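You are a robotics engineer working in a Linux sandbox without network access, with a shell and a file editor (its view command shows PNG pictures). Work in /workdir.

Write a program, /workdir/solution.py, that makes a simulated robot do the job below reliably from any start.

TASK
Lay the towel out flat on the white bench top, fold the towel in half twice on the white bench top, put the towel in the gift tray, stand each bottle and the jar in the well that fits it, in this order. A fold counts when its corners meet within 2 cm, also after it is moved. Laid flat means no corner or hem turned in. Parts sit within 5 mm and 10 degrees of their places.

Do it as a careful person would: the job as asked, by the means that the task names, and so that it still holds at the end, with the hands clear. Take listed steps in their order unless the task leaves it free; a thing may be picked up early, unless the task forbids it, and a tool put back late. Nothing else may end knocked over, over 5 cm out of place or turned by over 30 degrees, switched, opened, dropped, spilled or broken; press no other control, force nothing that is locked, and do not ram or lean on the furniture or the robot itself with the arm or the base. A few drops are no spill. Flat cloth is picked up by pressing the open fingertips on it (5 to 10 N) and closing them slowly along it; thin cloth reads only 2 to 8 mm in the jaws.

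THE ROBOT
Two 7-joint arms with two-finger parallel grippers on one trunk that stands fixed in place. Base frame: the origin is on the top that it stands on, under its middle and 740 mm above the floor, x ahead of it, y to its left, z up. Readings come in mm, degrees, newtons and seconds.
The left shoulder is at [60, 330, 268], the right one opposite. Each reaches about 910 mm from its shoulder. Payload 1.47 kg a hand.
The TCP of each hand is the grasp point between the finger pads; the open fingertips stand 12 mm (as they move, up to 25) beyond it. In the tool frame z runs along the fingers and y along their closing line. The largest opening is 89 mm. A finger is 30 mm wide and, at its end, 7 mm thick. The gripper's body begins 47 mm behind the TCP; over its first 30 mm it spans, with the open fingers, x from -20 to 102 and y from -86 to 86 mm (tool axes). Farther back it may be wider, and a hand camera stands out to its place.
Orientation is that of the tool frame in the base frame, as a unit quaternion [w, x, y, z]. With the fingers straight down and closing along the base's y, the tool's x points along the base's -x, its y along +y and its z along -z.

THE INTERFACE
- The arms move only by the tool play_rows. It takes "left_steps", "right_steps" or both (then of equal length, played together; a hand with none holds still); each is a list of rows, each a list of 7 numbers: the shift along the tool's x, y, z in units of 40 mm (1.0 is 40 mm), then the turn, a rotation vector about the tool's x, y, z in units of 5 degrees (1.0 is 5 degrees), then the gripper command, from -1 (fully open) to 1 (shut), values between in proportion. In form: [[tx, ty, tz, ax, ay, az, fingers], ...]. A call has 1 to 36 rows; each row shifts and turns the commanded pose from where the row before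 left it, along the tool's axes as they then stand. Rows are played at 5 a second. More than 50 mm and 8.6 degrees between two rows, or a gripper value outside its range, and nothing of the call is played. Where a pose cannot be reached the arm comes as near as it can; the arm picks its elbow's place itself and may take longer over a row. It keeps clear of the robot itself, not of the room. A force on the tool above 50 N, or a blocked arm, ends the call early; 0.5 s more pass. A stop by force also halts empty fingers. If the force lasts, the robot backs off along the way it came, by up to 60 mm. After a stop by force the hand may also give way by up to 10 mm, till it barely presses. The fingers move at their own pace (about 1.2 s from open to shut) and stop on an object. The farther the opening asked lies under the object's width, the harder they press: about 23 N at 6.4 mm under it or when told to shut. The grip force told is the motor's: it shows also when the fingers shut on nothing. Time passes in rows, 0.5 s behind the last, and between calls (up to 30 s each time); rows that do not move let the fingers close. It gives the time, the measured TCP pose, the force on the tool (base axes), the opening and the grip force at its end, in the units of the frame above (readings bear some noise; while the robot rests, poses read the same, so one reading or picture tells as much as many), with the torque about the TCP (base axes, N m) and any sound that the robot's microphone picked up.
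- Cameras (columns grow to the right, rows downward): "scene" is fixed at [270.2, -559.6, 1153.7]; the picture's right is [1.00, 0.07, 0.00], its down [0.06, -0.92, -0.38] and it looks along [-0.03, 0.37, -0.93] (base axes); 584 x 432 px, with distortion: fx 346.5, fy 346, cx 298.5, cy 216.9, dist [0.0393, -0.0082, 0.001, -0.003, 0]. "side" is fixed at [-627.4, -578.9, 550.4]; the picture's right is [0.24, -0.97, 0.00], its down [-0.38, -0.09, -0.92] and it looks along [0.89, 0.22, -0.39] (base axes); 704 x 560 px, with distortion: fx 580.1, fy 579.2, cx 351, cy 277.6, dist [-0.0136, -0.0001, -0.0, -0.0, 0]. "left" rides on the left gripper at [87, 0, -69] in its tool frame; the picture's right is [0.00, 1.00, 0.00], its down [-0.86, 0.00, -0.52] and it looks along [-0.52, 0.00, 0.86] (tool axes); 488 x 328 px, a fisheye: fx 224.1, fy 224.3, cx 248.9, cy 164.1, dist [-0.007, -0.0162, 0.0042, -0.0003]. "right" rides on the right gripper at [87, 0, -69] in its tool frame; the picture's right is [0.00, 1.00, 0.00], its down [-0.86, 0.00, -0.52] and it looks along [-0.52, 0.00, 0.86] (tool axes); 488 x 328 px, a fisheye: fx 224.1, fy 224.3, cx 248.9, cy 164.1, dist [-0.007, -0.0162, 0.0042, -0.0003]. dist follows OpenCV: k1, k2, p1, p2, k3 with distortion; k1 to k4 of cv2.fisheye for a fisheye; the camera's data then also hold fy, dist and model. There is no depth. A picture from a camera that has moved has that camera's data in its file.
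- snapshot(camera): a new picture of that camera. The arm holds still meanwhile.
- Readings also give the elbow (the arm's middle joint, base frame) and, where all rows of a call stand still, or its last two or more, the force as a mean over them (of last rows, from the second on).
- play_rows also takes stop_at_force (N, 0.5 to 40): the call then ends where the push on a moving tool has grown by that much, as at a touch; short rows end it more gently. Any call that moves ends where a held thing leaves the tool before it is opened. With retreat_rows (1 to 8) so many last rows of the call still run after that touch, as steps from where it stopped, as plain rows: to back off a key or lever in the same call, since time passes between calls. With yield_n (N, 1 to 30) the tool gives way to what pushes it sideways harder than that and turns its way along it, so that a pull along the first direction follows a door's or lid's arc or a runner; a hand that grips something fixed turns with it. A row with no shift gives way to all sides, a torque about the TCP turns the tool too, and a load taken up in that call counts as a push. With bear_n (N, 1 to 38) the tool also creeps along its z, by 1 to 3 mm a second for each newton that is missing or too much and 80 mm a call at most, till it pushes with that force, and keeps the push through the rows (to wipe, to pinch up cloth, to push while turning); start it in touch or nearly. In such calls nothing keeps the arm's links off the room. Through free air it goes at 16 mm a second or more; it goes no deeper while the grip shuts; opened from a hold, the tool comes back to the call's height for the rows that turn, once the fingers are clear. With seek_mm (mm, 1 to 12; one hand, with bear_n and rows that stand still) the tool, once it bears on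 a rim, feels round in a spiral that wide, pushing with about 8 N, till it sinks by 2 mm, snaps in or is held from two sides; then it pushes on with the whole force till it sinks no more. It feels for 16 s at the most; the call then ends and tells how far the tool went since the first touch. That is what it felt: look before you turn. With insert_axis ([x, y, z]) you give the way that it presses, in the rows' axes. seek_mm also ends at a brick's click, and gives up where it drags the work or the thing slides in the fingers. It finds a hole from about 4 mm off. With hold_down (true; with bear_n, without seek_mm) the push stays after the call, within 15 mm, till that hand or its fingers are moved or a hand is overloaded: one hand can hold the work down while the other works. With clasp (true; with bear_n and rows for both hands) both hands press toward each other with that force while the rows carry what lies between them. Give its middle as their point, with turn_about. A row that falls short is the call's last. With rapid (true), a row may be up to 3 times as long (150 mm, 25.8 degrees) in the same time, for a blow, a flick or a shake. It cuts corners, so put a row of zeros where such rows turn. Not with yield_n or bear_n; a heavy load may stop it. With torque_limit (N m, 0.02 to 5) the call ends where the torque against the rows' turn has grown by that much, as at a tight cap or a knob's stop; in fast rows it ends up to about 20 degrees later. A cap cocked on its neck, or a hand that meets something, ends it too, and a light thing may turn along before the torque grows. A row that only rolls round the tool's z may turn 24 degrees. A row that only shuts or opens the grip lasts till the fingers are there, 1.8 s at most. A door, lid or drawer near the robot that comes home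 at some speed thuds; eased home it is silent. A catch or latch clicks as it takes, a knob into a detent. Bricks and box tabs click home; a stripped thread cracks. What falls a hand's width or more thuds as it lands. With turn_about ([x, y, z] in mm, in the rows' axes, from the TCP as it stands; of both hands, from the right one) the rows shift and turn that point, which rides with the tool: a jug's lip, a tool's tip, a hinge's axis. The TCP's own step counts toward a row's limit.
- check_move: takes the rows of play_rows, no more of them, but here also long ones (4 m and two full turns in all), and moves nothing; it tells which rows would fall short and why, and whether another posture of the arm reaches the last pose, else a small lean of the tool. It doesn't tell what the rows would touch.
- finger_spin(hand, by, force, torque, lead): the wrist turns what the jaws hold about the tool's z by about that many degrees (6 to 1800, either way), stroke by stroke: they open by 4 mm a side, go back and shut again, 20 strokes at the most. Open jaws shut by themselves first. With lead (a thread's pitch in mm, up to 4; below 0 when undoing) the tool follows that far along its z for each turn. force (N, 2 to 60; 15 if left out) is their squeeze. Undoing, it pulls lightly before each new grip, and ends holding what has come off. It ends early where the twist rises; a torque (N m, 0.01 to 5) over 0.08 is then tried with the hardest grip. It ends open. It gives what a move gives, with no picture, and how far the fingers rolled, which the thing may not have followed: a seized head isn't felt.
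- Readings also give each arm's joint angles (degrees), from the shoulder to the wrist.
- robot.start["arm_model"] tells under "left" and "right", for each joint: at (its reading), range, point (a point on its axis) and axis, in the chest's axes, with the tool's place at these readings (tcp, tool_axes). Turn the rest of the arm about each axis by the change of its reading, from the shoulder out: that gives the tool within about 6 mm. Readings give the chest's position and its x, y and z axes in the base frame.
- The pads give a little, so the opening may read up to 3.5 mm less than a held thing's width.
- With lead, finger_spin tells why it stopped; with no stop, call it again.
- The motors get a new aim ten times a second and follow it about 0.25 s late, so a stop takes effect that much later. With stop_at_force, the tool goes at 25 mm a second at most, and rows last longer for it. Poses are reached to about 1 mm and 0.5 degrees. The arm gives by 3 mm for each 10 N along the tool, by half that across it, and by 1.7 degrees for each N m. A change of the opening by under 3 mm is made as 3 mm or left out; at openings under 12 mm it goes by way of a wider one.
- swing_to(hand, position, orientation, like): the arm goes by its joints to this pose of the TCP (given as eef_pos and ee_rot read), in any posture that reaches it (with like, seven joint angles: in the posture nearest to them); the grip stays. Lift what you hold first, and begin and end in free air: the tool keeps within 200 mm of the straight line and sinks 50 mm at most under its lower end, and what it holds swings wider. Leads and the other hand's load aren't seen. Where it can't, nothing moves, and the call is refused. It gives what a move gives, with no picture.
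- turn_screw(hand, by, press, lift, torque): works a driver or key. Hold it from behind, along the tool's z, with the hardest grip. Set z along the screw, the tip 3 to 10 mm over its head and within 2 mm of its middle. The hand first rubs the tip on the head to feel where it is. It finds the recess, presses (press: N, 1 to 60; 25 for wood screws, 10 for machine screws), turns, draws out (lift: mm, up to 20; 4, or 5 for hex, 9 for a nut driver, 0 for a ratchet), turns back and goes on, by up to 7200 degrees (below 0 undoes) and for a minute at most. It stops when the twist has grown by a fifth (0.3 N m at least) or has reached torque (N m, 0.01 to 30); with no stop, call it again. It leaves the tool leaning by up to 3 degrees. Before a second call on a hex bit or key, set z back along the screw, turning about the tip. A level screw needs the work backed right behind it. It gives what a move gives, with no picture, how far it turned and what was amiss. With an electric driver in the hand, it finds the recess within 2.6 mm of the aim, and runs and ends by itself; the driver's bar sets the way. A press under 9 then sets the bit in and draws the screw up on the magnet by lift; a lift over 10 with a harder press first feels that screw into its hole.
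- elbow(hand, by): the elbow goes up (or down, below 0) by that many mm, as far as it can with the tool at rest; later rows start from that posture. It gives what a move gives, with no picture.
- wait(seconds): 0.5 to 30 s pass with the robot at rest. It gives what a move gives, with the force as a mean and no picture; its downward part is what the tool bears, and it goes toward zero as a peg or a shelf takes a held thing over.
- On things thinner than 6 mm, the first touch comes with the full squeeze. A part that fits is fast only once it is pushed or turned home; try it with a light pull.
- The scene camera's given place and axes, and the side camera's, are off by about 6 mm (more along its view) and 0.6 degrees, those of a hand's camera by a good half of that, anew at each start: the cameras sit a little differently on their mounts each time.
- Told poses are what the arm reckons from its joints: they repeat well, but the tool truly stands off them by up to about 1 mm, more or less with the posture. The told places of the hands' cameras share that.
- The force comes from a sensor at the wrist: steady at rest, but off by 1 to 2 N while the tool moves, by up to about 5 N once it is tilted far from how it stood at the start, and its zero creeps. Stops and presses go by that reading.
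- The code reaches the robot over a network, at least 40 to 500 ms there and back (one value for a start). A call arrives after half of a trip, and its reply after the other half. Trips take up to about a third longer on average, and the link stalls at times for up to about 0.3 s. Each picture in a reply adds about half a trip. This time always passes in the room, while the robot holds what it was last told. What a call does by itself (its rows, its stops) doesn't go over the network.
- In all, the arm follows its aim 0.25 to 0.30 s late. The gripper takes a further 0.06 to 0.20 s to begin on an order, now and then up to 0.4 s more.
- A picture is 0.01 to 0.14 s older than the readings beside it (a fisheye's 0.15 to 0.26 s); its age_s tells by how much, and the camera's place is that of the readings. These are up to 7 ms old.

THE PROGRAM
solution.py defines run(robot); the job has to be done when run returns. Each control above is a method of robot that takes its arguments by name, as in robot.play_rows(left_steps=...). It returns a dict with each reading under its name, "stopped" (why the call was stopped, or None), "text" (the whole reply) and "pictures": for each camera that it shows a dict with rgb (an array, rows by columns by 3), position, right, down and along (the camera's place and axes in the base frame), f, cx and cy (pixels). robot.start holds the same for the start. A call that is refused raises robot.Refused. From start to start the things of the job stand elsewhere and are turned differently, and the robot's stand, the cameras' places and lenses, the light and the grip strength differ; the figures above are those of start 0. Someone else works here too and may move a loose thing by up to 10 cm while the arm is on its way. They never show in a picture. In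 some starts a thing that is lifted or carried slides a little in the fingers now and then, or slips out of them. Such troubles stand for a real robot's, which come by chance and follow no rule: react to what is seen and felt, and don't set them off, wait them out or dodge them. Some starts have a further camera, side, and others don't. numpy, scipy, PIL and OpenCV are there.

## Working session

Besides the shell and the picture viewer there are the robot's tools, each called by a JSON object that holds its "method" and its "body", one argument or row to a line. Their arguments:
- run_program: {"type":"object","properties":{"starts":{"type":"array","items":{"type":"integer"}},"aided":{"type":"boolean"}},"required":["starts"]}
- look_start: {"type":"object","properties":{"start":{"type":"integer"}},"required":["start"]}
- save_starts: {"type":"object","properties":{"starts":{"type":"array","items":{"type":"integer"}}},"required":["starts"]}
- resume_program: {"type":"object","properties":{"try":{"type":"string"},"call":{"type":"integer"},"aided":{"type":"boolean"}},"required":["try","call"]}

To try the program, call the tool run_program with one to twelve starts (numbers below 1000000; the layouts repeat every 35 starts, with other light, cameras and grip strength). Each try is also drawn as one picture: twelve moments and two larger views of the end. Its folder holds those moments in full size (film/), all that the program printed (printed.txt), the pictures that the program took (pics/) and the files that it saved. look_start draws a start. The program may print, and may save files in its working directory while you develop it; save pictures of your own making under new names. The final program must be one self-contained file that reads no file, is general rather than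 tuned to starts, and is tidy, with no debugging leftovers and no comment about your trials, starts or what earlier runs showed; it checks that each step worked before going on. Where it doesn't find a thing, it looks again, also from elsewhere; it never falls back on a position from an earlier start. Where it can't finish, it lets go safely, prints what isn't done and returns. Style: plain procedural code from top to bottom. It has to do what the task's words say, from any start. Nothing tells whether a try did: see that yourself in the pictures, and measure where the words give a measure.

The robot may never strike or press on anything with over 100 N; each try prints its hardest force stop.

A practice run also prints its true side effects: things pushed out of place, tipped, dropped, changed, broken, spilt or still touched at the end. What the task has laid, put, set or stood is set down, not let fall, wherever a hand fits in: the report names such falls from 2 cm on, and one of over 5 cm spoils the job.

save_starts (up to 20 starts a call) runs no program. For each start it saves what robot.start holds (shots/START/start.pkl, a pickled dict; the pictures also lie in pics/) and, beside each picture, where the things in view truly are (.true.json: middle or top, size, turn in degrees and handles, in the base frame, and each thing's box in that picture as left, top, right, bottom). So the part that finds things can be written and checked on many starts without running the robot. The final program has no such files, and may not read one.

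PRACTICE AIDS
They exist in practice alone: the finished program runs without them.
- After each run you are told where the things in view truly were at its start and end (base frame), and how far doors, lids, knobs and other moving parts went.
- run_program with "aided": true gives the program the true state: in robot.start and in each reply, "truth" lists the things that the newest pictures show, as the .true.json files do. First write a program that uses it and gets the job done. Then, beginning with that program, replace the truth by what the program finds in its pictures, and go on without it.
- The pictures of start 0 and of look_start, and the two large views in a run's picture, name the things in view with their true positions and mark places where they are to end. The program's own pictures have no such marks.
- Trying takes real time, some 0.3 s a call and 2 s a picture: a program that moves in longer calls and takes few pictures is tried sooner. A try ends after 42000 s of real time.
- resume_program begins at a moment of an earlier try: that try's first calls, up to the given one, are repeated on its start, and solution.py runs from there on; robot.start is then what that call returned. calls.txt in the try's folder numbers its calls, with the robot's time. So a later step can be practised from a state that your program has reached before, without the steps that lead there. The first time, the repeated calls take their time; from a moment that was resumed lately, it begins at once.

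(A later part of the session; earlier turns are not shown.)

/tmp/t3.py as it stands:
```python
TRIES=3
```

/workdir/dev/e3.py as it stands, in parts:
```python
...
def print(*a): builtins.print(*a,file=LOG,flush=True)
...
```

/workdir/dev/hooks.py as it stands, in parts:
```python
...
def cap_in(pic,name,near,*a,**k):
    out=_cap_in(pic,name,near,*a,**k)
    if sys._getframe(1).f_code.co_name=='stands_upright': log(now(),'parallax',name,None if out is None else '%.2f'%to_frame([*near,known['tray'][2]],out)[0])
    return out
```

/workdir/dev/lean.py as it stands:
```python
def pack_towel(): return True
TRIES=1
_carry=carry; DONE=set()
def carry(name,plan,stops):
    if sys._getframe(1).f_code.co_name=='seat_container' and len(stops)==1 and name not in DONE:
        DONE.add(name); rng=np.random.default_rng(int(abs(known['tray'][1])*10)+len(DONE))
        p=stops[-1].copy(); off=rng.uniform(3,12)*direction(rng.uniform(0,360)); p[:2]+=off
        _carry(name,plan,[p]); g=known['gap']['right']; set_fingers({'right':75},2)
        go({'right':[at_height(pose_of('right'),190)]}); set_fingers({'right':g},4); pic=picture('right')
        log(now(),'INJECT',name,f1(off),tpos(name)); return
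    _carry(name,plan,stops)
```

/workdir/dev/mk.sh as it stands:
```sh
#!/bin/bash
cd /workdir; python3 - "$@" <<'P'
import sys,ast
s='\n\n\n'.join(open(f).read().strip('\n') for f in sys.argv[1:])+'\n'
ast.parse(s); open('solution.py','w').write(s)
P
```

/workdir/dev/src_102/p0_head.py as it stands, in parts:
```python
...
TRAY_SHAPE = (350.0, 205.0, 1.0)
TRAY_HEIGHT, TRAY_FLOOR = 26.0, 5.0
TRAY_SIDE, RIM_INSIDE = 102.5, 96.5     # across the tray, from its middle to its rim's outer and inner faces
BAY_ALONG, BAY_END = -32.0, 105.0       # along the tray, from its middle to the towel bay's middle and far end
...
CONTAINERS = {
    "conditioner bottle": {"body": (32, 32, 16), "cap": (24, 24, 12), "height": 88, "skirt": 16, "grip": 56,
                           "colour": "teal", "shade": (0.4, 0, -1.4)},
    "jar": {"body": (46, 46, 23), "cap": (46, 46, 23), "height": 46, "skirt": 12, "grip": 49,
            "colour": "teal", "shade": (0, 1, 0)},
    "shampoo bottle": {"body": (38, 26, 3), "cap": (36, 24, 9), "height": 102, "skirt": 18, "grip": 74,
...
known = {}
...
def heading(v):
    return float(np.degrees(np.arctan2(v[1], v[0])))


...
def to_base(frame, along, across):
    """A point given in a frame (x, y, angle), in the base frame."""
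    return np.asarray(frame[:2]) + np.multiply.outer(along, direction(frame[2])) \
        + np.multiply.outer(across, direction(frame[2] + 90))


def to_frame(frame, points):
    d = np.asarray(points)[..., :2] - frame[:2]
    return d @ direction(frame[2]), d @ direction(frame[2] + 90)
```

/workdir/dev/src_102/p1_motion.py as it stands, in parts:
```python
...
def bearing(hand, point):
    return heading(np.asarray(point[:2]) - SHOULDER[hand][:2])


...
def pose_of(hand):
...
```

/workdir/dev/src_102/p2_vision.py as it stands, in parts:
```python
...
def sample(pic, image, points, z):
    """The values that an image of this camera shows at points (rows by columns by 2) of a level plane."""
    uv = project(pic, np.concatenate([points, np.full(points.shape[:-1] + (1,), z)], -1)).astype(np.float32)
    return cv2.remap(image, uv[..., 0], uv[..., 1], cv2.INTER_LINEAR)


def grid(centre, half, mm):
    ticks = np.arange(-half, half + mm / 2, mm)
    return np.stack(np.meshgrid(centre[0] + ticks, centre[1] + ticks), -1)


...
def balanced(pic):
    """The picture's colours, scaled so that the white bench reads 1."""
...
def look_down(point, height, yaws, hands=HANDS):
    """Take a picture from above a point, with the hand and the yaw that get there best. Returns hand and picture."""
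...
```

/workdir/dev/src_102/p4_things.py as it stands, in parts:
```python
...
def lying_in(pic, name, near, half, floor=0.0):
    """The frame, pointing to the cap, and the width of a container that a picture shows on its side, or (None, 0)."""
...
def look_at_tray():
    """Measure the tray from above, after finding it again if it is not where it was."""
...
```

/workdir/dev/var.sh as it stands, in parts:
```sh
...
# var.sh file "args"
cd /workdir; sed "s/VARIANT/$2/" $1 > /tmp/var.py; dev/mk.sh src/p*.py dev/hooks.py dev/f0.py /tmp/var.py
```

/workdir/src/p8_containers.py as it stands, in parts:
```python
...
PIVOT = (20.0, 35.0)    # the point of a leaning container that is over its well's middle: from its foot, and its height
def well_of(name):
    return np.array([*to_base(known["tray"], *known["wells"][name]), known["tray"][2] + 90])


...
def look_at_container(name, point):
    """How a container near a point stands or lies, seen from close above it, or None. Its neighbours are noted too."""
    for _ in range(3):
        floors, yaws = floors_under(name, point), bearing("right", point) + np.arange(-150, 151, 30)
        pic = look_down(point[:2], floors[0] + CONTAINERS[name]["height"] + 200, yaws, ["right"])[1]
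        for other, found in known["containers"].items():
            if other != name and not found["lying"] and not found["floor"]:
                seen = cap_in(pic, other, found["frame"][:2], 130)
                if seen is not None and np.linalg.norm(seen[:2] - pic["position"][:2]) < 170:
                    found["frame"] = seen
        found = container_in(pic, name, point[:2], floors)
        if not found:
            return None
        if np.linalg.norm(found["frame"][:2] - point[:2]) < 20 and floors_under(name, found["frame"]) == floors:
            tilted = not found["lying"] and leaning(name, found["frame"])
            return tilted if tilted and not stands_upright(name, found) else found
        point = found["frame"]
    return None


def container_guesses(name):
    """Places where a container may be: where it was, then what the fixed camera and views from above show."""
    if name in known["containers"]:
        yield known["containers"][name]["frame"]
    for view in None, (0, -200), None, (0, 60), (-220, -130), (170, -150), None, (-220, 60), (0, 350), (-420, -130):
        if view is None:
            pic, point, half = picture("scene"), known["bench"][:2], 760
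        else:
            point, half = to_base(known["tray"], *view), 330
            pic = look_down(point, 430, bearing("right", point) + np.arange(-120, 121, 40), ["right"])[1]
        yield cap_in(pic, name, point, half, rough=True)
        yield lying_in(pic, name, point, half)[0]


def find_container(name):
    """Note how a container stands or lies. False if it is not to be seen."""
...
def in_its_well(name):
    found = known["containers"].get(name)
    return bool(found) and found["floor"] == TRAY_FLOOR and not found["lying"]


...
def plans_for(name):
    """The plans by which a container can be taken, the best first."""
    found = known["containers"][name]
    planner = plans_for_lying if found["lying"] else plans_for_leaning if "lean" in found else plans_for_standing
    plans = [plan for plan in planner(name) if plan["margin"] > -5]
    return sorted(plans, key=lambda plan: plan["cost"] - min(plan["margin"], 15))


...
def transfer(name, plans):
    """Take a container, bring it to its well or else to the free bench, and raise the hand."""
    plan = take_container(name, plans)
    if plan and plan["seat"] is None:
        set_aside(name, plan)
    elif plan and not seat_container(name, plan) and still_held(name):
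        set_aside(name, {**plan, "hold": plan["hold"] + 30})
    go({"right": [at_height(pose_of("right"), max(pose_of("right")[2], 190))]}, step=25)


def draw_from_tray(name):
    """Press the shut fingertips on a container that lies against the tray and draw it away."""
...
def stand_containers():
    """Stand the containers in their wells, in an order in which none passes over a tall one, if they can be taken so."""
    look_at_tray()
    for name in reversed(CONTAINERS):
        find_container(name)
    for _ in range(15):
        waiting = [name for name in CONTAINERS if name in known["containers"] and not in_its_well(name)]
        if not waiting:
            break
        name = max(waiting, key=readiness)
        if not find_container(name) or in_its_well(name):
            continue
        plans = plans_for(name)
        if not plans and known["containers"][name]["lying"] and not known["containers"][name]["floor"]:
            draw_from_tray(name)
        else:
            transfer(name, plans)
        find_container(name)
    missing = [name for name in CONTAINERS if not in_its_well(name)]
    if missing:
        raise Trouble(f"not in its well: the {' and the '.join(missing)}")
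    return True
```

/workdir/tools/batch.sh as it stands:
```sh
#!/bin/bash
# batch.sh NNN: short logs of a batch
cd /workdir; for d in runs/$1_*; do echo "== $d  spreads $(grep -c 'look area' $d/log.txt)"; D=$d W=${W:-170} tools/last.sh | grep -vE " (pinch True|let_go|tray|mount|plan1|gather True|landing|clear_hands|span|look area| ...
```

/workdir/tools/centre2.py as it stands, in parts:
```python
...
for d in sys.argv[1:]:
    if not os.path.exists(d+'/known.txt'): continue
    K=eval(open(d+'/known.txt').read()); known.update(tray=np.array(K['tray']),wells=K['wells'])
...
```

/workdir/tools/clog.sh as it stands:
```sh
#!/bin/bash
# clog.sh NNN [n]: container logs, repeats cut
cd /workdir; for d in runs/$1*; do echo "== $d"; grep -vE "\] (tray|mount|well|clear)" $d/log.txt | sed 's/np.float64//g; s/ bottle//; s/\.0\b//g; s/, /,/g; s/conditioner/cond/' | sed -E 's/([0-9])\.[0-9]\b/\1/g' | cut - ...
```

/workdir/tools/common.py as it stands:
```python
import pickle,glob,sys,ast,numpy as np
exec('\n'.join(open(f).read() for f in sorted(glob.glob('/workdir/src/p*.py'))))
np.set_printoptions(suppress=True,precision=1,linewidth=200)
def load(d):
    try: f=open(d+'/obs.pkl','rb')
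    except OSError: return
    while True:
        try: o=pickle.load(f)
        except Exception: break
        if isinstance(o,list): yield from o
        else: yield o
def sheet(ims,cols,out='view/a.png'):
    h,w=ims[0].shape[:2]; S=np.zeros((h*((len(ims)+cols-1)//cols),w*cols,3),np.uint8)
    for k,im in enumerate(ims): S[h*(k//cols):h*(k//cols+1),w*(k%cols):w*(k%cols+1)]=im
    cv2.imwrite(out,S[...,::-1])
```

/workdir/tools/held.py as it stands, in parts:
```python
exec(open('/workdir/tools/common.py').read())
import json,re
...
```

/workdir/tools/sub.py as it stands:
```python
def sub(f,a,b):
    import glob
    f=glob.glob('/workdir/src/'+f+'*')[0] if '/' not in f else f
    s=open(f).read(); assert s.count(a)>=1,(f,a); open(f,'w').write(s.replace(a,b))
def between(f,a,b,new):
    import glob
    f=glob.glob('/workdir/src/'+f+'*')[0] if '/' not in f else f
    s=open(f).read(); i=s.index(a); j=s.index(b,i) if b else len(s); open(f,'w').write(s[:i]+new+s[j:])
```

{"method": "run_program", "body": {
  "starts": [4,13,18,27,36,44],
  "aided": true
}}

```text
start 4: the program ran to its end; ended at 573 s after 399 calls; force stops 0; side effects: none; picture: runs/104_start4/film.png
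truly, at the start (base frame, mm): towel middle [363.0, 371.0, 19.0], its own corners [[389.0, 316.0, 3.0], [444.0, 416.0, 3.0], [225.0, 452.0, 3.0], [351.0, 237.0, 4.0]], 33% lying open; white bench top top [320.0, 150.0, 0.0], turned -90.0 degrees; tray top [328.0, -200.0, 5.0], turned -90.0 degrees; round conditioner bottle middle [426.0, -450.0, 44.0], turned 12.0 degrees; small shampoo bottle middle [576.0, -286.0, 51.0], turned 63.0 degrees; small mask jar middle [82.0, -226.0, 23.0], turned -134.0 degrees; gift tray middle [360.0, -200.0, 13.0], turned -90.0 degrees
truly, at the end (base frame, mm): towel middle [363.0, 371.0, 19.0], its own corners [[389.0, 316.0, 3.0], [444.0, 416.0, 3.0], [225.0, 452.0, 3.0], [351.0, 237.0, 4.0]], 33% lying open; white bench top top [320.0, 150.0, 0.0], turned -90.0 degrees; tray top [328.0, -200.0, 5.0], turned -90.0 degrees; round conditioner bottle middle [501.0, -134.0, 49.0], turned 55.0 degrees; small shampoo bottle middle [401.0, -186.0, 18.0], turned 101.0 degrees; small mask jar middle [500.0, -265.0, 36.0], turned -77.0 degrees
Not done: standing the bottles and the jar in their wells (not in its well: the jar and the shampoo bottle).

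start 13: the program ran to its end; ended at 607 s after 376 calls; force stops 0; side effects: none; picture: runs/104_start13/film.png
truly, at the start (base frame, mm): towel middle [316.0, 502.0, 22.0], its own corners [[312.0, 445.0, 3.0], [397.0, 529.0, 3.0], [220.0, 607.0, 3.0], [284.0, 377.0, 14.0]], 30% lying open; white bench top top [320.0, 200.0, 0.0], turned -90.0 degrees; tray top [328.0, -150.0, 5.0], turned -90.0 degrees; round conditioner bottle middle [383.0, -334.0, 44.0], turned 79.0 degrees; small shampoo bottle middle [461.0, -300.0, 51.0], turned -140.0 degrees; small mask jar middle [310.0, -337.0, 23.0], turned 162.0 degrees; gift tray middle [360.0, -150.0, 13.0], turned -90.0 degrees
truly, at the end (base frame, mm): towel middle [316.0, 502.0, 22.0], its own corners [[312.0, 445.0, 3.0], [397.0, 529.0, 3.0], [220.0, 607.0, 3.0], [284.0, 377.0, 14.0]], 30% lying open; white bench top top [320.0, 200.0, 0.0], turned -90.0 degrees; tray top [345.0, -178.0, 5.0], turned -96.0 degrees; round conditioner bottle middle [522.0, -128.0, 49.0], turned 117.0 degrees; small shampoo bottle middle [460.0, -310.0, 51.0], turned -146.0 degrees; small mask jar middle [511.0, -262.0, 36.0], turned -146.0 degrees
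Not done: standing the bottles and the jar in their wells (not in its well: the jar and the shampoo bottle).

start 18: the program ran to its end; ended at 484 s after 335 calls; force stops 0; side effects: none; picture: runs/104_start18/film.png
truly, at the start (base frame, mm): towel middle [321.0, -37.0, 22.0], its own corners [[316.0, -106.0, 3.0], [412.0, -27.0, 4.0], [231.0, 84.0, 3.0], [283.0, -158.0, 18.0]], 30% lying open; white bench top top [320.0, -250.0, 0.0], turned -90.0 degrees; tray top [328.0, -600.0, 5.0], turned -90.0 degrees; round conditioner bottle middle [378.0, -819.0, 44.0], turned -2.0 degrees; small shampoo bottle middle [271.0, -837.0, 51.0], turned -91.0 degrees; small mask jar middle [181.0, -782.0, 23.0], turned 159.0 degrees
truly, at the end (base frame, mm): towel middle [321.0, -37.0, 22.0], its own corners [[316.0, -106.0, 3.0], [412.0, -27.0, 4.0], [231.0, 84.0, 3.0], [283.0, -158.0, 18.0]], 30% lying open; white bench top top [320.0, -250.0, 0.0], turned -90.0 degrees; tray top [315.0, -610.0, 5.0], turned -93.0 degrees; round conditioner bottle middle [491.0, -553.0, 49.0], turned 67.0 degrees; small shampoo bottle middle [271.0, -837.0, 51.0], turned -91.0 degrees; small mask jar middle [482.0, -687.0, 36.0], turned 137.0 degrees; gift tray middle [347.0, -612.0, 13.0], turned -93.0 degrees
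Not done: standing the bottles and the jar in their wells (not in its well: the jar and the shampoo bottle).

start 27: the program ran to its end; ended at 470 s after 285 calls; force stops 0; side effects: none; picture: runs/104_start27/film.png
truly, at the start (base frame, mm): towel middle [295.0, -22.0, 19.0], its own corners [[291.0, -91.0, 3.0], [386.0, -9.0, 3.0], [184.0, 122.0, 3.0], [232.0, -136.0, 14.0]], 36% lying open; white bench top top [320.0, -250.0, 0.0], turned -90.0 degrees; tray top [328.0, -600.0, 5.0], turned -90.0 degrees; round conditioner bottle middle [305.0, -801.0, 44.0], turned -13.0 degrees; small shampoo bottle middle [417.0, -817.0, 51.0], turned -90.0 degrees; small mask jar middle [84.0, -781.0, 23.0], turned -1.0 degrees
truly, at the end (base frame, mm): towel middle [295.0, -22.0, 19.0], its own corners [[291.0, -91.0, 3.0], [386.0, -9.0, 3.0], [184.0, 122.0, 3.0], [232.0, -136.0, 14.0]], 36% lying open; white bench top top [320.0, -250.0, 0.0], turned -90.0 degrees; tray top [328.0, -600.0, 5.0], turned -90.0 degrees; round conditioner bottle middle [500.0, -533.0, 49.0], turned -162.0 degrees; small shampoo bottle middle [500.0, -594.0, 56.0], turned -91.0 degrees; small mask jar middle [500.0, -664.0, 28.0], turned 151.0 degrees; gift tray middle [360.0, -600.0, 13.0], turned -90.0 degrees

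start 36: the program ran to its end; ended at 587 s after 393 calls; force stops 0; side effects: none; picture: runs/104_start36/film.png
truly, at the start (base frame, mm): towel middle [343.0, 206.0, 21.0], its own corners [[339.0, 125.0, 3.0], [431.0, 224.0, 3.0], [228.0, 314.0, 3.0], [323.0, 92.0, 18.0]], 30% lying open; white bench top top [320.0, -50.0, 0.0], turned -90.0 degrees; tray top [328.0, -400.0, 5.0], turned -90.0 degrees; round conditioner bottle middle [441.0, -579.0, 44.0], turned -88.0 degrees; small shampoo bottle middle [271.0, -600.0, 51.0], turned 162.0 degrees; small mask jar middle [68.0, -519.0, 23.0], turned 73.0 degrees
truly, at the end (base frame, mm): towel middle [343.0, 206.0, 21.0], its own corners [[339.0, 125.0, 3.0], [431.0, 224.0, 3.0], [228.0, 314.0, 3.0], [323.0, 92.0, 18.0]], 30% lying open; white bench top top [320.0, -50.0, 0.0], turned -90.0 degrees; tray top [332.0, -371.0, 5.0], turned -82.0 degrees; round conditioner bottle middle [408.0, -300.0, 21.0], turned 104.0 degrees; small shampoo bottle middle [271.0, -600.0, 51.0], turned 162.0 degrees; small mask jar middle [513.0, -406.0, 36.0], turned 66.0 degrees; gift tray middle [364.0, -366.0, 13.0], turned -82.0 degrees
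Not done: standing the bottles and the jar in their wells (not in its well: the conditioner bottle and the jar and the shampoo bottle).

start 44: the program ran to its end; ended at 508 s after 389 calls; force stops 0; side effects: none; picture: runs/104_start44/film.png
truly, at the start (base frame, mm): towel middle [199.0, 30.0, 19.0], its own corners [[236.0, -47.0, 3.0], [250.0, 94.0, 3.0], [53.0, 80.0, 4.0], [234.0, -90.0, 17.0]], 29% lying open; white bench top top [332.0, -163.0, 0.0], turned -45.0 degrees; tray top [585.0, -405.0, 5.0], turned -45.0 degrees; round conditioner bottle middle [701.0, -589.0, 44.0], turned -147.0 degrees; small shampoo bottle middle [752.0, -510.0, 51.0], turned -60.0 degrees; small mask jar middle [515.0, -670.0, 23.0], turned 40.0 degrees; gift tray middle [608.0, -382.0, 13.0], turned -45.0 degrees
truly, at the end (base frame, mm): towel middle [199.0, 30.0, 19.0], its own corners [[236.0, -47.0, 3.0], [250.0, 94.0, 3.0], [53.0, 80.0, 4.0], [234.0, -90.0, 17.0]], 29% lying open; white bench top top [332.0, -163.0, 0.0], turned -45.0 degrees; tray top [584.0, -431.0, 5.0], turned -51.0 degrees; round conditioner bottle middle [698.0, -294.0, 42.0], turned -133.0 degrees; small shampoo bottle middle [752.0, -510.0, 51.0], turned -60.0 degrees; small mask jar middle [758.0, -374.0, 36.0], turned -148.0 degrees
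Not done: standing the bottles and the jar in their wells (not in its well: the conditioner bottle and the jar and the shampoo bottle).
```

```bash
cd /workdir && for d in runs/104_*; do echo == $d; grep parallax $d/log.txt | awk '{printf "%s %s | ", substr($4,1,1),$NF}'; echo; done; tools/clog.sh 104 300 | grep -E "==|INJECT|take .* None r|ASIDE|DRAW|Trouble|SHORT|sank|,0,[1-9][0-9]*\) " | cut -c1-100
```

```text
== runs/104_start13
c -0.21 | j None | j None | j None | j None | j None | j None | j None | j None | j None | j None | j None | j None | j None | j None | j None | j None | j None | j None | j None | j None | j None | j None | j None | j None | j None | j None | j None | 
== runs/104_start18
c 0.05 | j None | j None | j None | j None | j None | j None | j None | j None | j None | j None | j None | j None | j None | j None | j None | j None | j None | j None | j None | j None | j None | j None | j None | 
== runs/104_start27
c 0.31 | j -0.54 | s 0.06 | s -1.02 | s -0.92 | 
== runs/104_start36
j 0.26 | j 0.90 | j 1.98 | j 1.06 | j 2.05 | j 1.09 | j 1.95 | j 1.20 | j 1.64 | j 1.20 | j 1.65 | j 1.56 | j 1.92 | j 1.39 | j 1.82 | j 1.53 | j 2.26 | j 0.97 | j 2.05 | j 0.86 | j 2.06 | j 1.73 | j 1.75 | j 1.07 | j 2.33 | j 1.16 | j 2.08 | 
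== runs/104_start4
c -1.52 | 
== runs/104_start44
j None | j None | j None | j None | j None | j None | j None | j None | j None | j None | j None | j None | j None | j None | j None | j None | j None | j None | j None | j None | j None | j None | j None | j None | j None | 
== runs/104_start13
[c58 94s] INJECT cond [-2,2] ([499,-84,49],123,0)
[c91 146s] INJECT jar [-5,8] ([499,-217,36],-142,35)
[c114 184s] take jar None r [498,-225,176,30] gap 61/0N F[0,0,0]
[c133 215s] take jar None r [502,-227,176,15] gap 61/0N F[0,0,0]
[c153 248s] take jar None r [502,-232,176,15] gap 61/0N F[0,0,0]
[c173 280s] take jar None r [502,-236,176,15] gap 61/0N F[0,0,0]
[c196 316s] take jar None r [503,-240,176,30] gap 61/0N F[0,0,0]
[c215 348s] take jar None r [504,-245,175,15] gap 62/0N F[0,0,0]
[c235 381s] take jar None r [506,-247,176,15] gap 61/0N F[0,0,0]
[c258 418s] take jar None r [506,-250,176,15] gap 61/0N F[0,0,0]
[c278 451s] take jar None r [506,-255,174,30] gap 61/0N F[0,0,0]
[c297 482s] take jar None r [510,-257,176,15] gap 61/0N F[0,0,0]
[c320 519s] take jar None r [508,-261,176,15] gap 62/0N F[0,0,0]
[c340 552s] take jar None r [510,-262,176,15] gap 62/0N F[0,0,0]
[c363 589s] take jar None r [510,-266,176,15] gap 62/0N F[0,0,0]
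    raise Trouble(f"not in its well: the {' and the '.join(missing)}")
<run_path>.Trouble: not in its well: the jar and the shampoo
== runs/104_start18
[c50 74s] INJECT cond [-4,6] ([502,-569,42],-1,90)
[c71 111s] ASIDE cond [470,-379,54,98,65,0] ([468,-366,44],161,0)
[c119 185s] INJECT jar [0,7] ([502,-665,36],149,41)
[c140 214s] take jar None r [504,-675,177,-45] gap 62/0N F[0,0,0]
[c158 240s] take jar None r [499,-676,176,-45] gap 62/0N F[0,1,0]
[c176 264s] take jar None r [497,-677,176,-45] gap 61/0N F[0,0,0]
[c196 292s] take jar None r [496,-679,174,-45] gap 62/0N F[0,1,0]
[c214 318s] take jar None r [494,-681,176,-45] gap 61/0N F[0,0,0]
[c232 343s] take jar None r [491,-685,175,-45] gap 62/0N F[0,0,0]
[c250 367s] take jar None r [491,-686,176,-45] gap 62/0N F[0,0,0]
[c268 392s] take jar None r [487,-688,174,-45] gap 61/0N F[0,0,0]
[c286 416s] take jar None r [486,-690,176,-45] gap 62/0N F[0,0,0]
[c304 442s] take jar None r [485,-691,176,-46] gap 61/0N F[0,0,0]
[c324 471s] take jar None r [482,-693,175,-45] gap 61/0N F[0,0,0]
    raise Trouble(f"not in its well: the {' and the '.join(missing)}")
<run_path>.Trouble: not in its well: the jar and the shampoo
== runs/104_start27
[c50 80s] INJECT cond [-7,4] ([529,-561,42],25,90)
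[c71 119s] ASIDE cond [579,-380,54,99,65,0] ([577,-367,44],109,0)
[c140 233s] INJECT jar [-4,-2] ([500,-665,36],-51,45)
[c167 278s] ASIDE jar [259,-785,33,38,65,0] ([261,-785,23],-49,90)
[c183 311s] ASIDE jar [259,-785,33,38,65,0] ([270,-777,23],174,0)
[c249 418s] INJECT shampoo [-7,7] ([491,-587,77],-90,0)
== runs/104_start36
[c54 89s] INJECT cond [8,1] ([413,-342,21],96,90)
[c132 204s] INJECT jar [2,-6] ([498,-462,36],64,43)
[c161 245s] take jar None r [496,-450,176,-15] gap 61/0N F[0,0,0]
[c179 272s] take jar None r [502,-447,176,-15] gap 61/0N F[0,0,0]
[c197 299s] take jar None r [504,-443,176,-15] gap 62/0N F[0,0,0]
[c217 328s] take jar None r [504,-438,177,-15] gap 61/0N F[0,0,0]
[c235 354s] take jar None r [505,-435,177,-15] gap 61/0N F[0,0,0]
[c254 382s] take jar None r [504,-427,175,-15] gap 62/0N F[0,0,0]
[c272 409s] take jar None r [507,-427,176,-15] gap 61/0N F[0,0,0]
[c290 436s] take jar None r [506,-422,176,-15] gap 61/0N F[0,0,0]
[c309 464s] take jar None r [507,-418,176,-15] gap 61/0N F[0,0,0]
[c327 490s] take jar None r [508,-412,175,-15] gap 61/0N F[0,0,0]
[c345 517s] take jar None r [509,-408,176,-15] gap 62/0N F[0,0,0]
[c364 545s] take jar None r [510,-403,174,-15] gap 61/0N F[0,1,0]
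[c382 572s] take jar None r [510,-401,176,-15] gap 61/0N F[0,1,0]
    raise Trouble(f"not in its well: the {' and the '.join(missing)}")
<run_path>.Trouble: not in its well: the cond and the jar and the shampoo bottle
== runs/104_start4
[c68 88s] INJECT cond [-3,-4] ([513,-31,16],-8,90)
[c91 127s] ASIDE cond [469,21,54,145,65,0] ([456,31,44],10,0)
[c145 206s] INJECT jar [2,6] ([500,-265,36],-77,48)
[c252 342s] INJECT shampoo [10,-2] ([403,-191,18],97,90)
[c272 375s] take shampoo None r [406,-191,175,10] gap 54/0N F[0,0,0]
[c285 396s] take shampoo None r [406,-190,176,10] gap 54/0N F[0,-1,0]
[c298 417s] take shampoo None r [406,-187,175,10] gap 54/0N F[0,0,0]
[c311 438s] take shampoo None r [407,-187,175,10] gap 54/0N F[0,0,-1]
[c324 458s] take shampoo None r [405,-186,175,10] gap 54/0N F[0,0,0]
[c337 479s] take shampoo None r [405,-186,174,10] gap 54/0N F[0,0,0]
[c350 499s] take shampoo None r [406,-185,176,10] gap 54/0N F[1,0,0]
[c363 520s] take shampoo None r [406,-186,176,10] gap 54/0N F[0,0,0]
[c376 541s] take shampoo None r [404,-186,176,10] gap 54/0N F[1,0,0]
[c389 562s] take shampoo None r [404,-185,176,10] gap 54/0N F[0,0,0]
    raise Trouble(f"not in its well: the {' and the '.join(missing)}")
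<run_path>.Trouble: not in its well: the jar and the shampoo
== runs/104_start44
[c75 106s] INJECT cond [-4,4] ([686,-258,42],-128,90)
[c132 178s] take jar None r [515,-672,173,-30] gap 88/0N F[0,0,-1]
[c157 209s] INJECT jar [-4,0] ([752,-329,36],-143,39)
[c178 238s] take jar None r [758,-338,179,0] gap 61/0N F[0,0,0]
[c196 260s] take jar None r [759,-341,180,0] gap 61/0N F[0,0,0]
[c214 284s] take jar None r [758,-346,178,0] gap 61/0N F[0,0,0]
[c232 307s] take jar None r [759,-348,179,0] gap 61/0N F[0,0,0]
[c250 332s] take jar None r [760,-352,179,0] gap 61/0N F[0,1,0]
[c268 355s] take jar None r [760,-357,178,0] gap 61/0N F[0,0,0]
[c286 377s] take jar None r [762,-359,180,0] gap 61/0N F[0,0,0]
[c304 400s] take jar None r [762,-362,179,0] gap 61/0N F[0,0,0]
[c322 422s] take jar None r [761,-367,178,0] gap 62/0N F[0,1,0]
[c340 445s] take jar None r [762,-371,178,0] gap 62/0N F[0,1,0]
[c358 469s] take jar None r [762,-375,176,0] gap 62/0N F[0,0,0]
[c378 495s] take jar None r [763,-378,177,0] gap 62/0N F[0,0,0]
    raise Trouble(f"not in its well: the {' and the '.join(missing)}")
<run_path>.Trouble: not in its well: the cond and the jar and the shampoo bottle
```

```bash
cd /workdir; cat > tools/leanview.py <<'P'
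exec(open('/workdir/tools/common.py').read())
TN={"shampoo bottle":'small shampoo bottle',"conditioner bottle":'round conditioner bottle',"jar":'small mask jar'}
def cases(ds,per=1):
    for d in ds:
        K=eval(open(d+'/known.txt').read()); n={}
        for o in load(d):
            if o['tag']!='cont': continue
            t=[t for t in o['all'] if t['name']==TN[o['what']]]
            if not t or not 5<t[0]['tilt']<85 or np.linalg.norm(np.array(t[0]['centre'][:2])-o['cam']['position'][:2])>45: continue
            n[o['what']]=n.get(o['what'],0)+1
            if n[o['what']]>per: continue
            known.update(tray=np.array(K['tray']),wells=K['wells'],bench=np.array(K['bench']))
            yield d,o,t[0]
if len(sys.argv)>1:
  ims=[]
  for d,o,t in cases(sys.argv[1:]):
    pic,name=o['cam'],o['what']; w=well_of(name)
    im=np.clip(sample(pic,balanced(pic),grid(w,60,0.5),50.)*220,0,255).astype(np.uint8)[:240,:240].copy(); cv2.drawMarker(im,(120,120),(255,0,0),0,9)
    cv2.putText(im,'%s t%d'%(d[5:],t['tilt']),(2,12),0,0.45,(255,0,0)); ims.append(im)
    f=cap_in(pic,name,w[:2],60,5.); r=cap_in(pic,name,w[:2],60,5.,True); print(d[5:],name,t['tilt'],None if f is None else (f-w)[:2],None if r is None else (r-w)[:2],lying_in(pic,name,w[:2],100,26.))
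  sheet(ims,6)
P
python3 tools/leanview.py runs/102_* runs/104_* runs/101_start37 runs/101_start69
```

```text
102_start0 shampoo bottle 59 None [ 2. 16.] (array([ 501.5, -418.5,   90. ]), 26)
102_start13 jar 56 None [10.  0.] (array([ 484.3, -215.5,    0. ]), 46)
102_start27 jar 56 None [-10.   2.] (None, 0)
102_start4 jar 46 None [12. -4.] (array([ 483.5, -267. ,    0. ]), 46)
102_start4 shampoo bottle 27 [-0.5 37. ] [ 0. 36.] (array([507.9, -99.6, 270. ]), 26)
104_start27 jar 45 None [12. -2.] (None, 0)
104_start36 jar 43 None [-4. 14.] (None, 0)
104_start4 jar 48 None [  2. -14.] (None, 0)
101_start37 shampoo bottle 34 None None (None, 0)
101_start37 conditioner bottle 10 None [ 16. -40.] (array([ 456.1, -578.8,   70. ]), 32)
101_start69 shampoo bottle 36 None [-60.  52.] (array([ 616.2, -171.1,  150. ]), 26)
101_start69 conditioner bottle 10 [-47.9  47.2] [-46.  46.] (None, 0)
```

View /workdir/view/a.png

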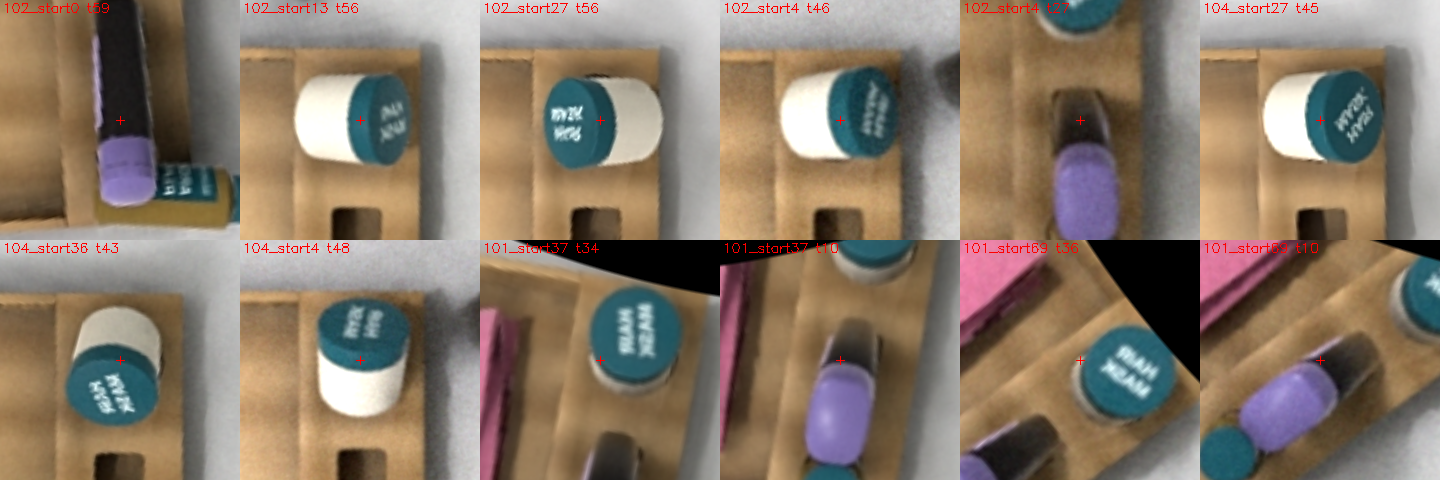

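```bash
cd /workdir && cat > /tmp/e.py <<'P'
exec(open('tools/sub.py').read())
between('p8','PIVOT = ','def container_guesses','''PIVOT = (23.0, 36.0)    # the point of a leaning container that is over its well's middle: from its foot, and its height


def well_of(name):
    return np.array([*to_base(known["tray"], *known["wells"][name]), known["tray"][2] + 90])


def floors_under(name, point):
    """The heights on which a container may rest at a point: its well, the bench, or else the block, towel or bay."""
    along, across = to_frame(known["tray"], point)
    if np.linalg.norm(point[:2] - well_of(name)[:2]) < 6:
        return [TRAY_FLOOR]
    if abs(along) > TRAY_SHAPE[0] / 2 + 10 or abs(across) > TRAY_SIDE + 10:
        return [0.0]
    return [TRAY_HEIGHT] if along > BAY_END else [TRAY_HEIGHT, TRAY_FLOOR + 2]


def leaning(name, cap):
    """The state of a container that leans out of its well with its cap over this point, or None if that is too far off."""
    kind, off = CONTAINERS[name], cap[:2] - well_of(name)[:2]
    sine = np.linalg.norm(off) / (kind["height"] - kind["skirt"] / 2 - PIVOT[0])
    if sine > 1.1:
        return None
    return {"frame": np.array([*cap[:2], heading(off)]), "floor": TRAY_HEIGHT, "lying": 0,
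            "lean": np.degrees(np.arcsin(min(sine, 0.8)))}


def container_in(pic, name, near, floors):
    """A container's frame, the height of what it rests on, its width if it lies and its lean if it leans, or None."""
    for floor in floors:
        frame = cap_in(pic, name, near, 200, floor)
        if frame is not None:
            return {"frame": frame, "floor": floor, "lying": 0}
    frame, width = lying_in(pic, name, near, 200, floors[0])
    cap = cap_in(pic, name, near, 30, TRAY_FLOOR, rough=True)
    tilted = None if cap is None else leaning(name, cap)
    wedged = tilted and CONTAINERS[name]["height"] <= CONTAINERS[name]["body"][0]
    return {"frame": frame, "floor": floors[0], "lying": width} if width and not wedged else tilted


def stands_upright(pic, name, found):
    """Whether a picture from aside puts a container's cap at the same place, as it does only at the height assumed."""
    seen = cap_in(pic, name, found["frame"][:2], 40, found["floor"])
    return found["floor"] != TRAY_HEIGHT if seen is None else np.linalg.norm((seen - found["frame"])[:2]) < 5


def look_at_container(name, point):
    """How a container near a point stands or lies, seen from close above it, or None. Its neighbours are noted too."""
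    for _ in range(3):
        aside = leaning(name, point) and look_at_tray()
        floors, yaws = floors_under(name, point), bearing("right", point) + np.arange(-150, 151, 30)
        pic = look_down(point[:2], floors[0] + CONTAINERS[name]["height"] + 200, yaws, ["right"])[1]
        for other, found in known["containers"].items():
            if other != name and not found["lying"] and not found["floor"]:
                seen = cap_in(pic, other, found["frame"][:2], 130)
                if seen is not None and np.linalg.norm(seen[:2] - pic["position"][:2]) < 170:
                    found["frame"] = seen
        found = container_in(pic, name, point[:2], floors)
        if not found:
            return None
        if np.linalg.norm(found["frame"][:2] - point[:2]) < 20 and floors_under(name, found["frame"]) == floors:
            if aside and not found["lying"] and not stands_upright(aside, name, found):
                return leaning(name, found["frame"])
            return found
        point = found["frame"]
    return None


''')
sub('p8','''    """Take a container, bring it to its well or else to the free bench, and raise the hand."""''','''    """Take a container, bring it to its well or else to the free bench, and raise the hand. True if it was taken."""''')
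sub('p8','''max(pose_of("right")[2], 190))]}, step=25)
''','''max(pose_of("right")[2], 190))]}, step=25)
    return plan is not None
''')
between('p8','    for _ in range(15):','    missing = [','''    misses = dict.fromkeys(CONTAINERS, 0)
    for _ in range(20):
        waiting = [name for name in CONTAINERS if name in known["containers"] and not in_its_well(name) and misses[name] < 3]
        if not waiting:
            break
        name = max(waiting, key=readiness)
        if not find_container(name) or in_its_well(name):
            continue
        plans = plans_for(name)
        misses[name] = 0 if plans and transfer(name, plans) else misses[name] + 1
        if not plans and known["containers"][name]["lying"] and not known["containers"][name]["floor"]:
            draw_from_tray(name)
        find_container(name)
''')
sub('dev/hooks.py',"'%.2f'%to_frame([*near,known['tray'][2]],out)[0]","'%.1f'%np.linalg.norm(out[:2]-near)")
P
python3 /tmp/e.py; dev/mk.sh src/p*.py dev/hooks.py dev/lean.py
```

```text
(no output)
```

{"method": "run_program", "body": {
  "starts": [4,13,18,44],
  "aided": true
}}

```text
start 4: the program ran to its end; ended at 438 s after 311 calls; force stops 0; side effects: none; picture: runs/105_start4/film.png
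truly, at the start (base frame, mm): towel middle [363.0, 371.0, 19.0], its own corners [[389.0, 316.0, 3.0], [444.0, 416.0, 3.0], [225.0, 452.0, 3.0], [351.0, 237.0, 4.0]], 33% lying open; white bench top top [320.0, 150.0, 0.0], turned -90.0 degrees; tray top [328.0, -200.0, 5.0], turned -90.0 degrees; round conditioner bottle middle [426.0, -450.0, 44.0], turned 12.0 degrees; small shampoo bottle middle [576.0, -286.0, 51.0], turned 63.0 degrees; small mask jar middle [82.0, -226.0, 23.0], turned -134.0 degrees; gift tray middle [360.0, -200.0, 13.0], turned -90.0 degrees
truly, at the end (base frame, mm): towel middle [363.0, 371.0, 19.0], its own corners [[389.0, 316.0, 3.0], [444.0, 416.0, 3.0], [225.0, 452.0, 3.0], [351.0, 237.0, 4.0]], 33% lying open; white bench top top [320.0, 150.0, 0.0], turned -90.0 degrees; tray top [327.0, -200.0, 5.0], turned -90.0 degrees; round conditioner bottle middle [500.0, -134.0, 49.0], turned -45.0 degrees; small shampoo bottle middle [498.0, -195.0, 56.0], turned 90.0 degrees; small mask jar middle [498.0, -265.0, 28.0], turned -115.0 degrees

start 13: the program ran to its end; ended at 435 s after 248 calls; force stops 0; side effects: none; picture: runs/105_start13/film.png
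truly, at the start (base frame, mm): towel middle [316.0, 502.0, 22.0], its own corners [[312.0, 445.0, 3.0], [397.0, 529.0, 3.0], [220.0, 607.0, 3.0], [284.0, 377.0, 14.0]], 30% lying open; white bench top top [320.0, 200.0, 0.0], turned -90.0 degrees; tray top [328.0, -150.0, 5.0], turned -90.0 degrees; round conditioner bottle middle [383.0, -334.0, 44.0], turned 79.0 degrees; small shampoo bottle middle [461.0, -300.0, 51.0], turned -140.0 degrees; small mask jar middle [310.0, -337.0, 23.0], turned 162.0 degrees; gift tray middle [360.0, -150.0, 13.0], turned -90.0 degrees
truly, at the end (base frame, mm): towel middle [316.0, 502.0, 22.0], its own corners [[312.0, 445.0, 3.0], [397.0, 529.0, 3.0], [220.0, 607.0, 3.0], [284.0, 377.0, 14.0]], 30% lying open; white bench top top [320.0, 200.0, 0.0], turned -90.0 degrees; tray top [328.0, -150.0, 5.0], turned -90.0 degrees; round conditioner bottle middle [500.0, -84.0, 49.0], turned 138.0 degrees; small shampoo bottle middle [501.0, -143.0, 56.0], turned 91.0 degrees; small mask jar middle [500.0, -215.0, 28.0], turned 0.0 degrees

start 18: the program ran to its end; ended at 441 s after 282 calls; force stops 0; side effects: none; picture: runs/105_start18/film.png
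truly, at the start (base frame, mm): towel middle [321.0, -37.0, 22.0], its own corners [[316.0, -106.0, 3.0], [412.0, -27.0, 4.0], [231.0, 84.0, 3.0], [283.0, -158.0, 18.0]], 30% lying open; white bench top top [320.0, -250.0, 0.0], turned -90.0 degrees; tray top [328.0, -600.0, 5.0], turned -90.0 degrees; round conditioner bottle middle [378.0, -819.0, 44.0], turned -2.0 degrees; small shampoo bottle middle [271.0, -837.0, 51.0], turned -91.0 degrees; small mask jar middle [181.0, -782.0, 23.0], turned 159.0 degrees
truly, at the end (base frame, mm): towel middle [321.0, -37.0, 22.0], its own corners [[316.0, -106.0, 3.0], [412.0, -27.0, 4.0], [231.0, 84.0, 3.0], [283.0, -158.0, 18.0]], 30% lying open; white bench top top [320.0, -250.0, 0.0], turned -90.0 degrees; tray top [328.0, -600.0, 5.0], turned -90.0 degrees; round conditioner bottle middle [500.0, -534.0, 49.0], turned 53.0 degrees; small shampoo bottle middle [500.0, -595.0, 56.0], turned 89.0 degrees; small mask jar middle [501.0, -663.0, 28.0], turned 24.0 degrees; gift tray middle [360.0, -600.0, 13.0], turned -90.0 degrees

start 44: the program ran to its end; ended at 653 s after 461 calls; force stops 0; side effects: none; picture: runs/105_start44/film.png
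truly, at the start (base frame, mm): towel middle [199.0, 30.0, 19.0], its own corners [[236.0, -47.0, 3.0], [250.0, 94.0, 3.0], [53.0, 80.0, 4.0], [234.0, -90.0, 17.0]], 29% lying open; white bench top top [332.0, -163.0, 0.0], turned -45.0 degrees; tray top [585.0, -405.0, 5.0], turned -45.0 degrees; round conditioner bottle middle [701.0, -589.0, 44.0], turned -147.0 degrees; small shampoo bottle middle [752.0, -510.0, 51.0], turned -60.0 degrees; small mask jar middle [515.0, -670.0, 23.0], turned 40.0 degrees; gift tray middle [608.0, -382.0, 13.0], turned -45.0 degrees
truly, at the end (base frame, mm): towel middle [199.0, 30.0, 19.0], its own corners [[236.0, -47.0, 3.0], [250.0, 94.0, 3.0], [53.0, 80.0, 4.0], [234.0, -90.0, 17.0]], 29% lying open; white bench top top [332.0, -163.0, 0.0], turned -45.0 degrees; tray top [587.0, -401.0, 5.0], turned -45.0 degrees; round conditioner bottle middle [604.0, -294.0, 21.0], turned 133.0 degrees; small shampoo bottle middle [705.0, -274.0, 56.0], turned -45.0 degrees; small mask jar middle [754.0, -327.0, 28.0], turned 111.0 degrees
Not done: standing the bottles and the jar in their wells (not in its well: the conditioner bottle).
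```

```bash
cd /workdir && for d in runs/105_*; do echo == $d; grep parallax $d/log.txt | awk '{printf "%s %s | ", substr($4,1,1),$NF}'; echo; done; tools/clog.sh 105 300 | grep -E "==|INJECT|take .* None r|ASIDE|DRAW|Trouble|SHORT|sank|,0,[1-9][0-9]*\) " | cut -c1-100 | uniq -f2
```

```text
== runs/105_start13
c 0.3 | j None | j 0.6 | s 0.8 | 
== runs/105_start18
c 0.7 | j None | j 0.9 | s 0.3 | 
== runs/105_start4
c 0.5 | j None | j None | j 0.9 | s 1.1 | 
== runs/105_start44
j None | j None | j 4.5 | s 1.8 | 
== runs/105_start13
[c58 95s] INJECT cond [5,-4] ([500,-84,49],138,0)
[c93 152s] INJECT jar [5,-4] ([500,-213,36],-128,49)
[c99 160s] look jar ([488,-209,165],26,0,46) ([500,-213,36],-128,49)
[c103 166s] look jar ([488,-211,173],26,0,48) ([500,-213,36],-128,49)
[c120 204s] ASIDE jar [580,-334,49,-105,48,0] ([581,-335,23],-59,0)
   STOP [c144 239s] stopped in row 5 (right hand): it sank and bears again,or is held from two sides
[c171 289s] INJECT shampoo [-5,8] ([653,-98,13],-153,90)
[c197 341s] ASIDE shampoo [400,70,32,154,15,0] ([401,70,13],64,90)
[c216 378s] ASIDE shampoo [400,70,61,154,65,0] ([384,79,51],62,0)
== runs/105_start18
[c50 73s] INJECT cond [2,10] ([498,-569,42],-6,90)
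[c75 114s] ASIDE cond [470,-379,54,98,65,0] ([468,-366,44],143,0)
[c123 187s] INJECT jar [-4,6] ([498,-664,36],138,45)
[c129 194s] look jar ([498,-675,-101],26,0,50) ([498,-664,36],138,45)
[c133 199s] look jar ([498,-675,-103],26,0,51) ([498,-664,36],138,45)
[c144 220s] ASIDE jar [471,-379,49,-111,51,0] ([470,-380,23],114,0)
[c190 287s] INJECT shampoo [9,-3] ([437,-596,31],-91,107)
[c218 332s] ASIDE shampoo [331,-784,61,45,65,0] ([383,-755,13],119,90)
[c235 362s] take shampoo None r [377,-760,152,31] gap 54/0N F[0,1,0]
[c253 393s] ASIDE shampoo [331,-784,61,45,65,0] ([343,-772,51],137,0)
== runs/105_start4
[c69 85s] INJECT cond [-8,-3] ([500,-133,49],-45,0)
[c111 140s] INJECT jar [2,-3] ([502,-263,36],-57,48)
[c123 154s] look jar ([503,-250,71],26,0,53) ([502,-263,36],-57,48)
[c130 164s] look jar ([503,-250,67],26,0,53) ([502,-263,36],-57,48)
[c144 190s] ASIDE jar [329,-383,49,-116,53,0] ([326,-391,23],111,0)
[c196 261s] INJECT shampoo [2,7] ([499,-217,54],80,50)
[c253 343s] ASIDE shampoo [469,20,61,145,65,0] ([467,22,49],-40,41)
[c275 388s] ASIDE shampoo [469,20,61,145,65,0] ([457,28,51],144,0)
== runs/105_start44
[c55 73s] INJECT cond [6,3] ([602,-297,21],133,90)
[c123 150s] take cond None r [616,-289,182,0] gap 88/0N F[0,0,0]
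[c233 294s] ASIDE jar [381,-298,37,110,0,0] ([381,-297,23],18,90)
[c249 319s] ASIDE jar [381,-298,33,110,65,0] ([376,-284,23],-43,0)
[c263 339s] take jar None r [378,-283,173,15] gap 62/0N F[0,0,-1]
[c291 375s] INJECT jar [7,6] ([751,-327,36],92,39)
[c301 389s] look jar ([745,-334,-148],26,0,32) ([751,-327,36],92,39)
[c305 396s] look jar ([743,-336,-137],26,0,53) ([751,-327,36],92,39)
[c316 418s] ASIDE jar [528,-148,49,-53,-53,0] ([523,-141,23],-8,0)
[c364 504s] INJECT shampoo [-6,0] ([756,-225,13],-120,90)
[c384 533s] ASIDE shampoo [528,-147,32,126,15,0] ([746,-209,13],-126,90)
[c409 576s] ASIDE shampoo [532,-143,32,126,15,0] ([532,-141,13],38,90)
[c427 606s] ASIDE shampoo [532,-143,61,126,65,0] ([519,-127,51],34,0)
    raise Trouble(f"not in its well: the {' and the '.join(missing)}")
<run_path>.Trouble: not in its well: the cond
```

```bash
cd /workdir; cat > /tmp/e.py <<'P'
exec(open('tools/sub.py').read())
sub('p8','''            if aside and not found["lying"] and not stands_upright(aside, name, found):
                return leaning(name, found["frame"])
            return found
''','''            sure = not aside or found["lying"] or found["floor"] == TRAY_FLOOR and in_its_well(name)
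            return found if sure or stands_upright(aside, name, found) else leaning(name, found["frame"])
''')
P
python3 /tmp/e.py; dev/mk.sh src/p*.py dev/hooks.py /tmp/t3.py; sed -i 's/ (pinch True|/ (capd|parallax|pinch True|/' tools/batch.sh
```

```text
(no output)
```

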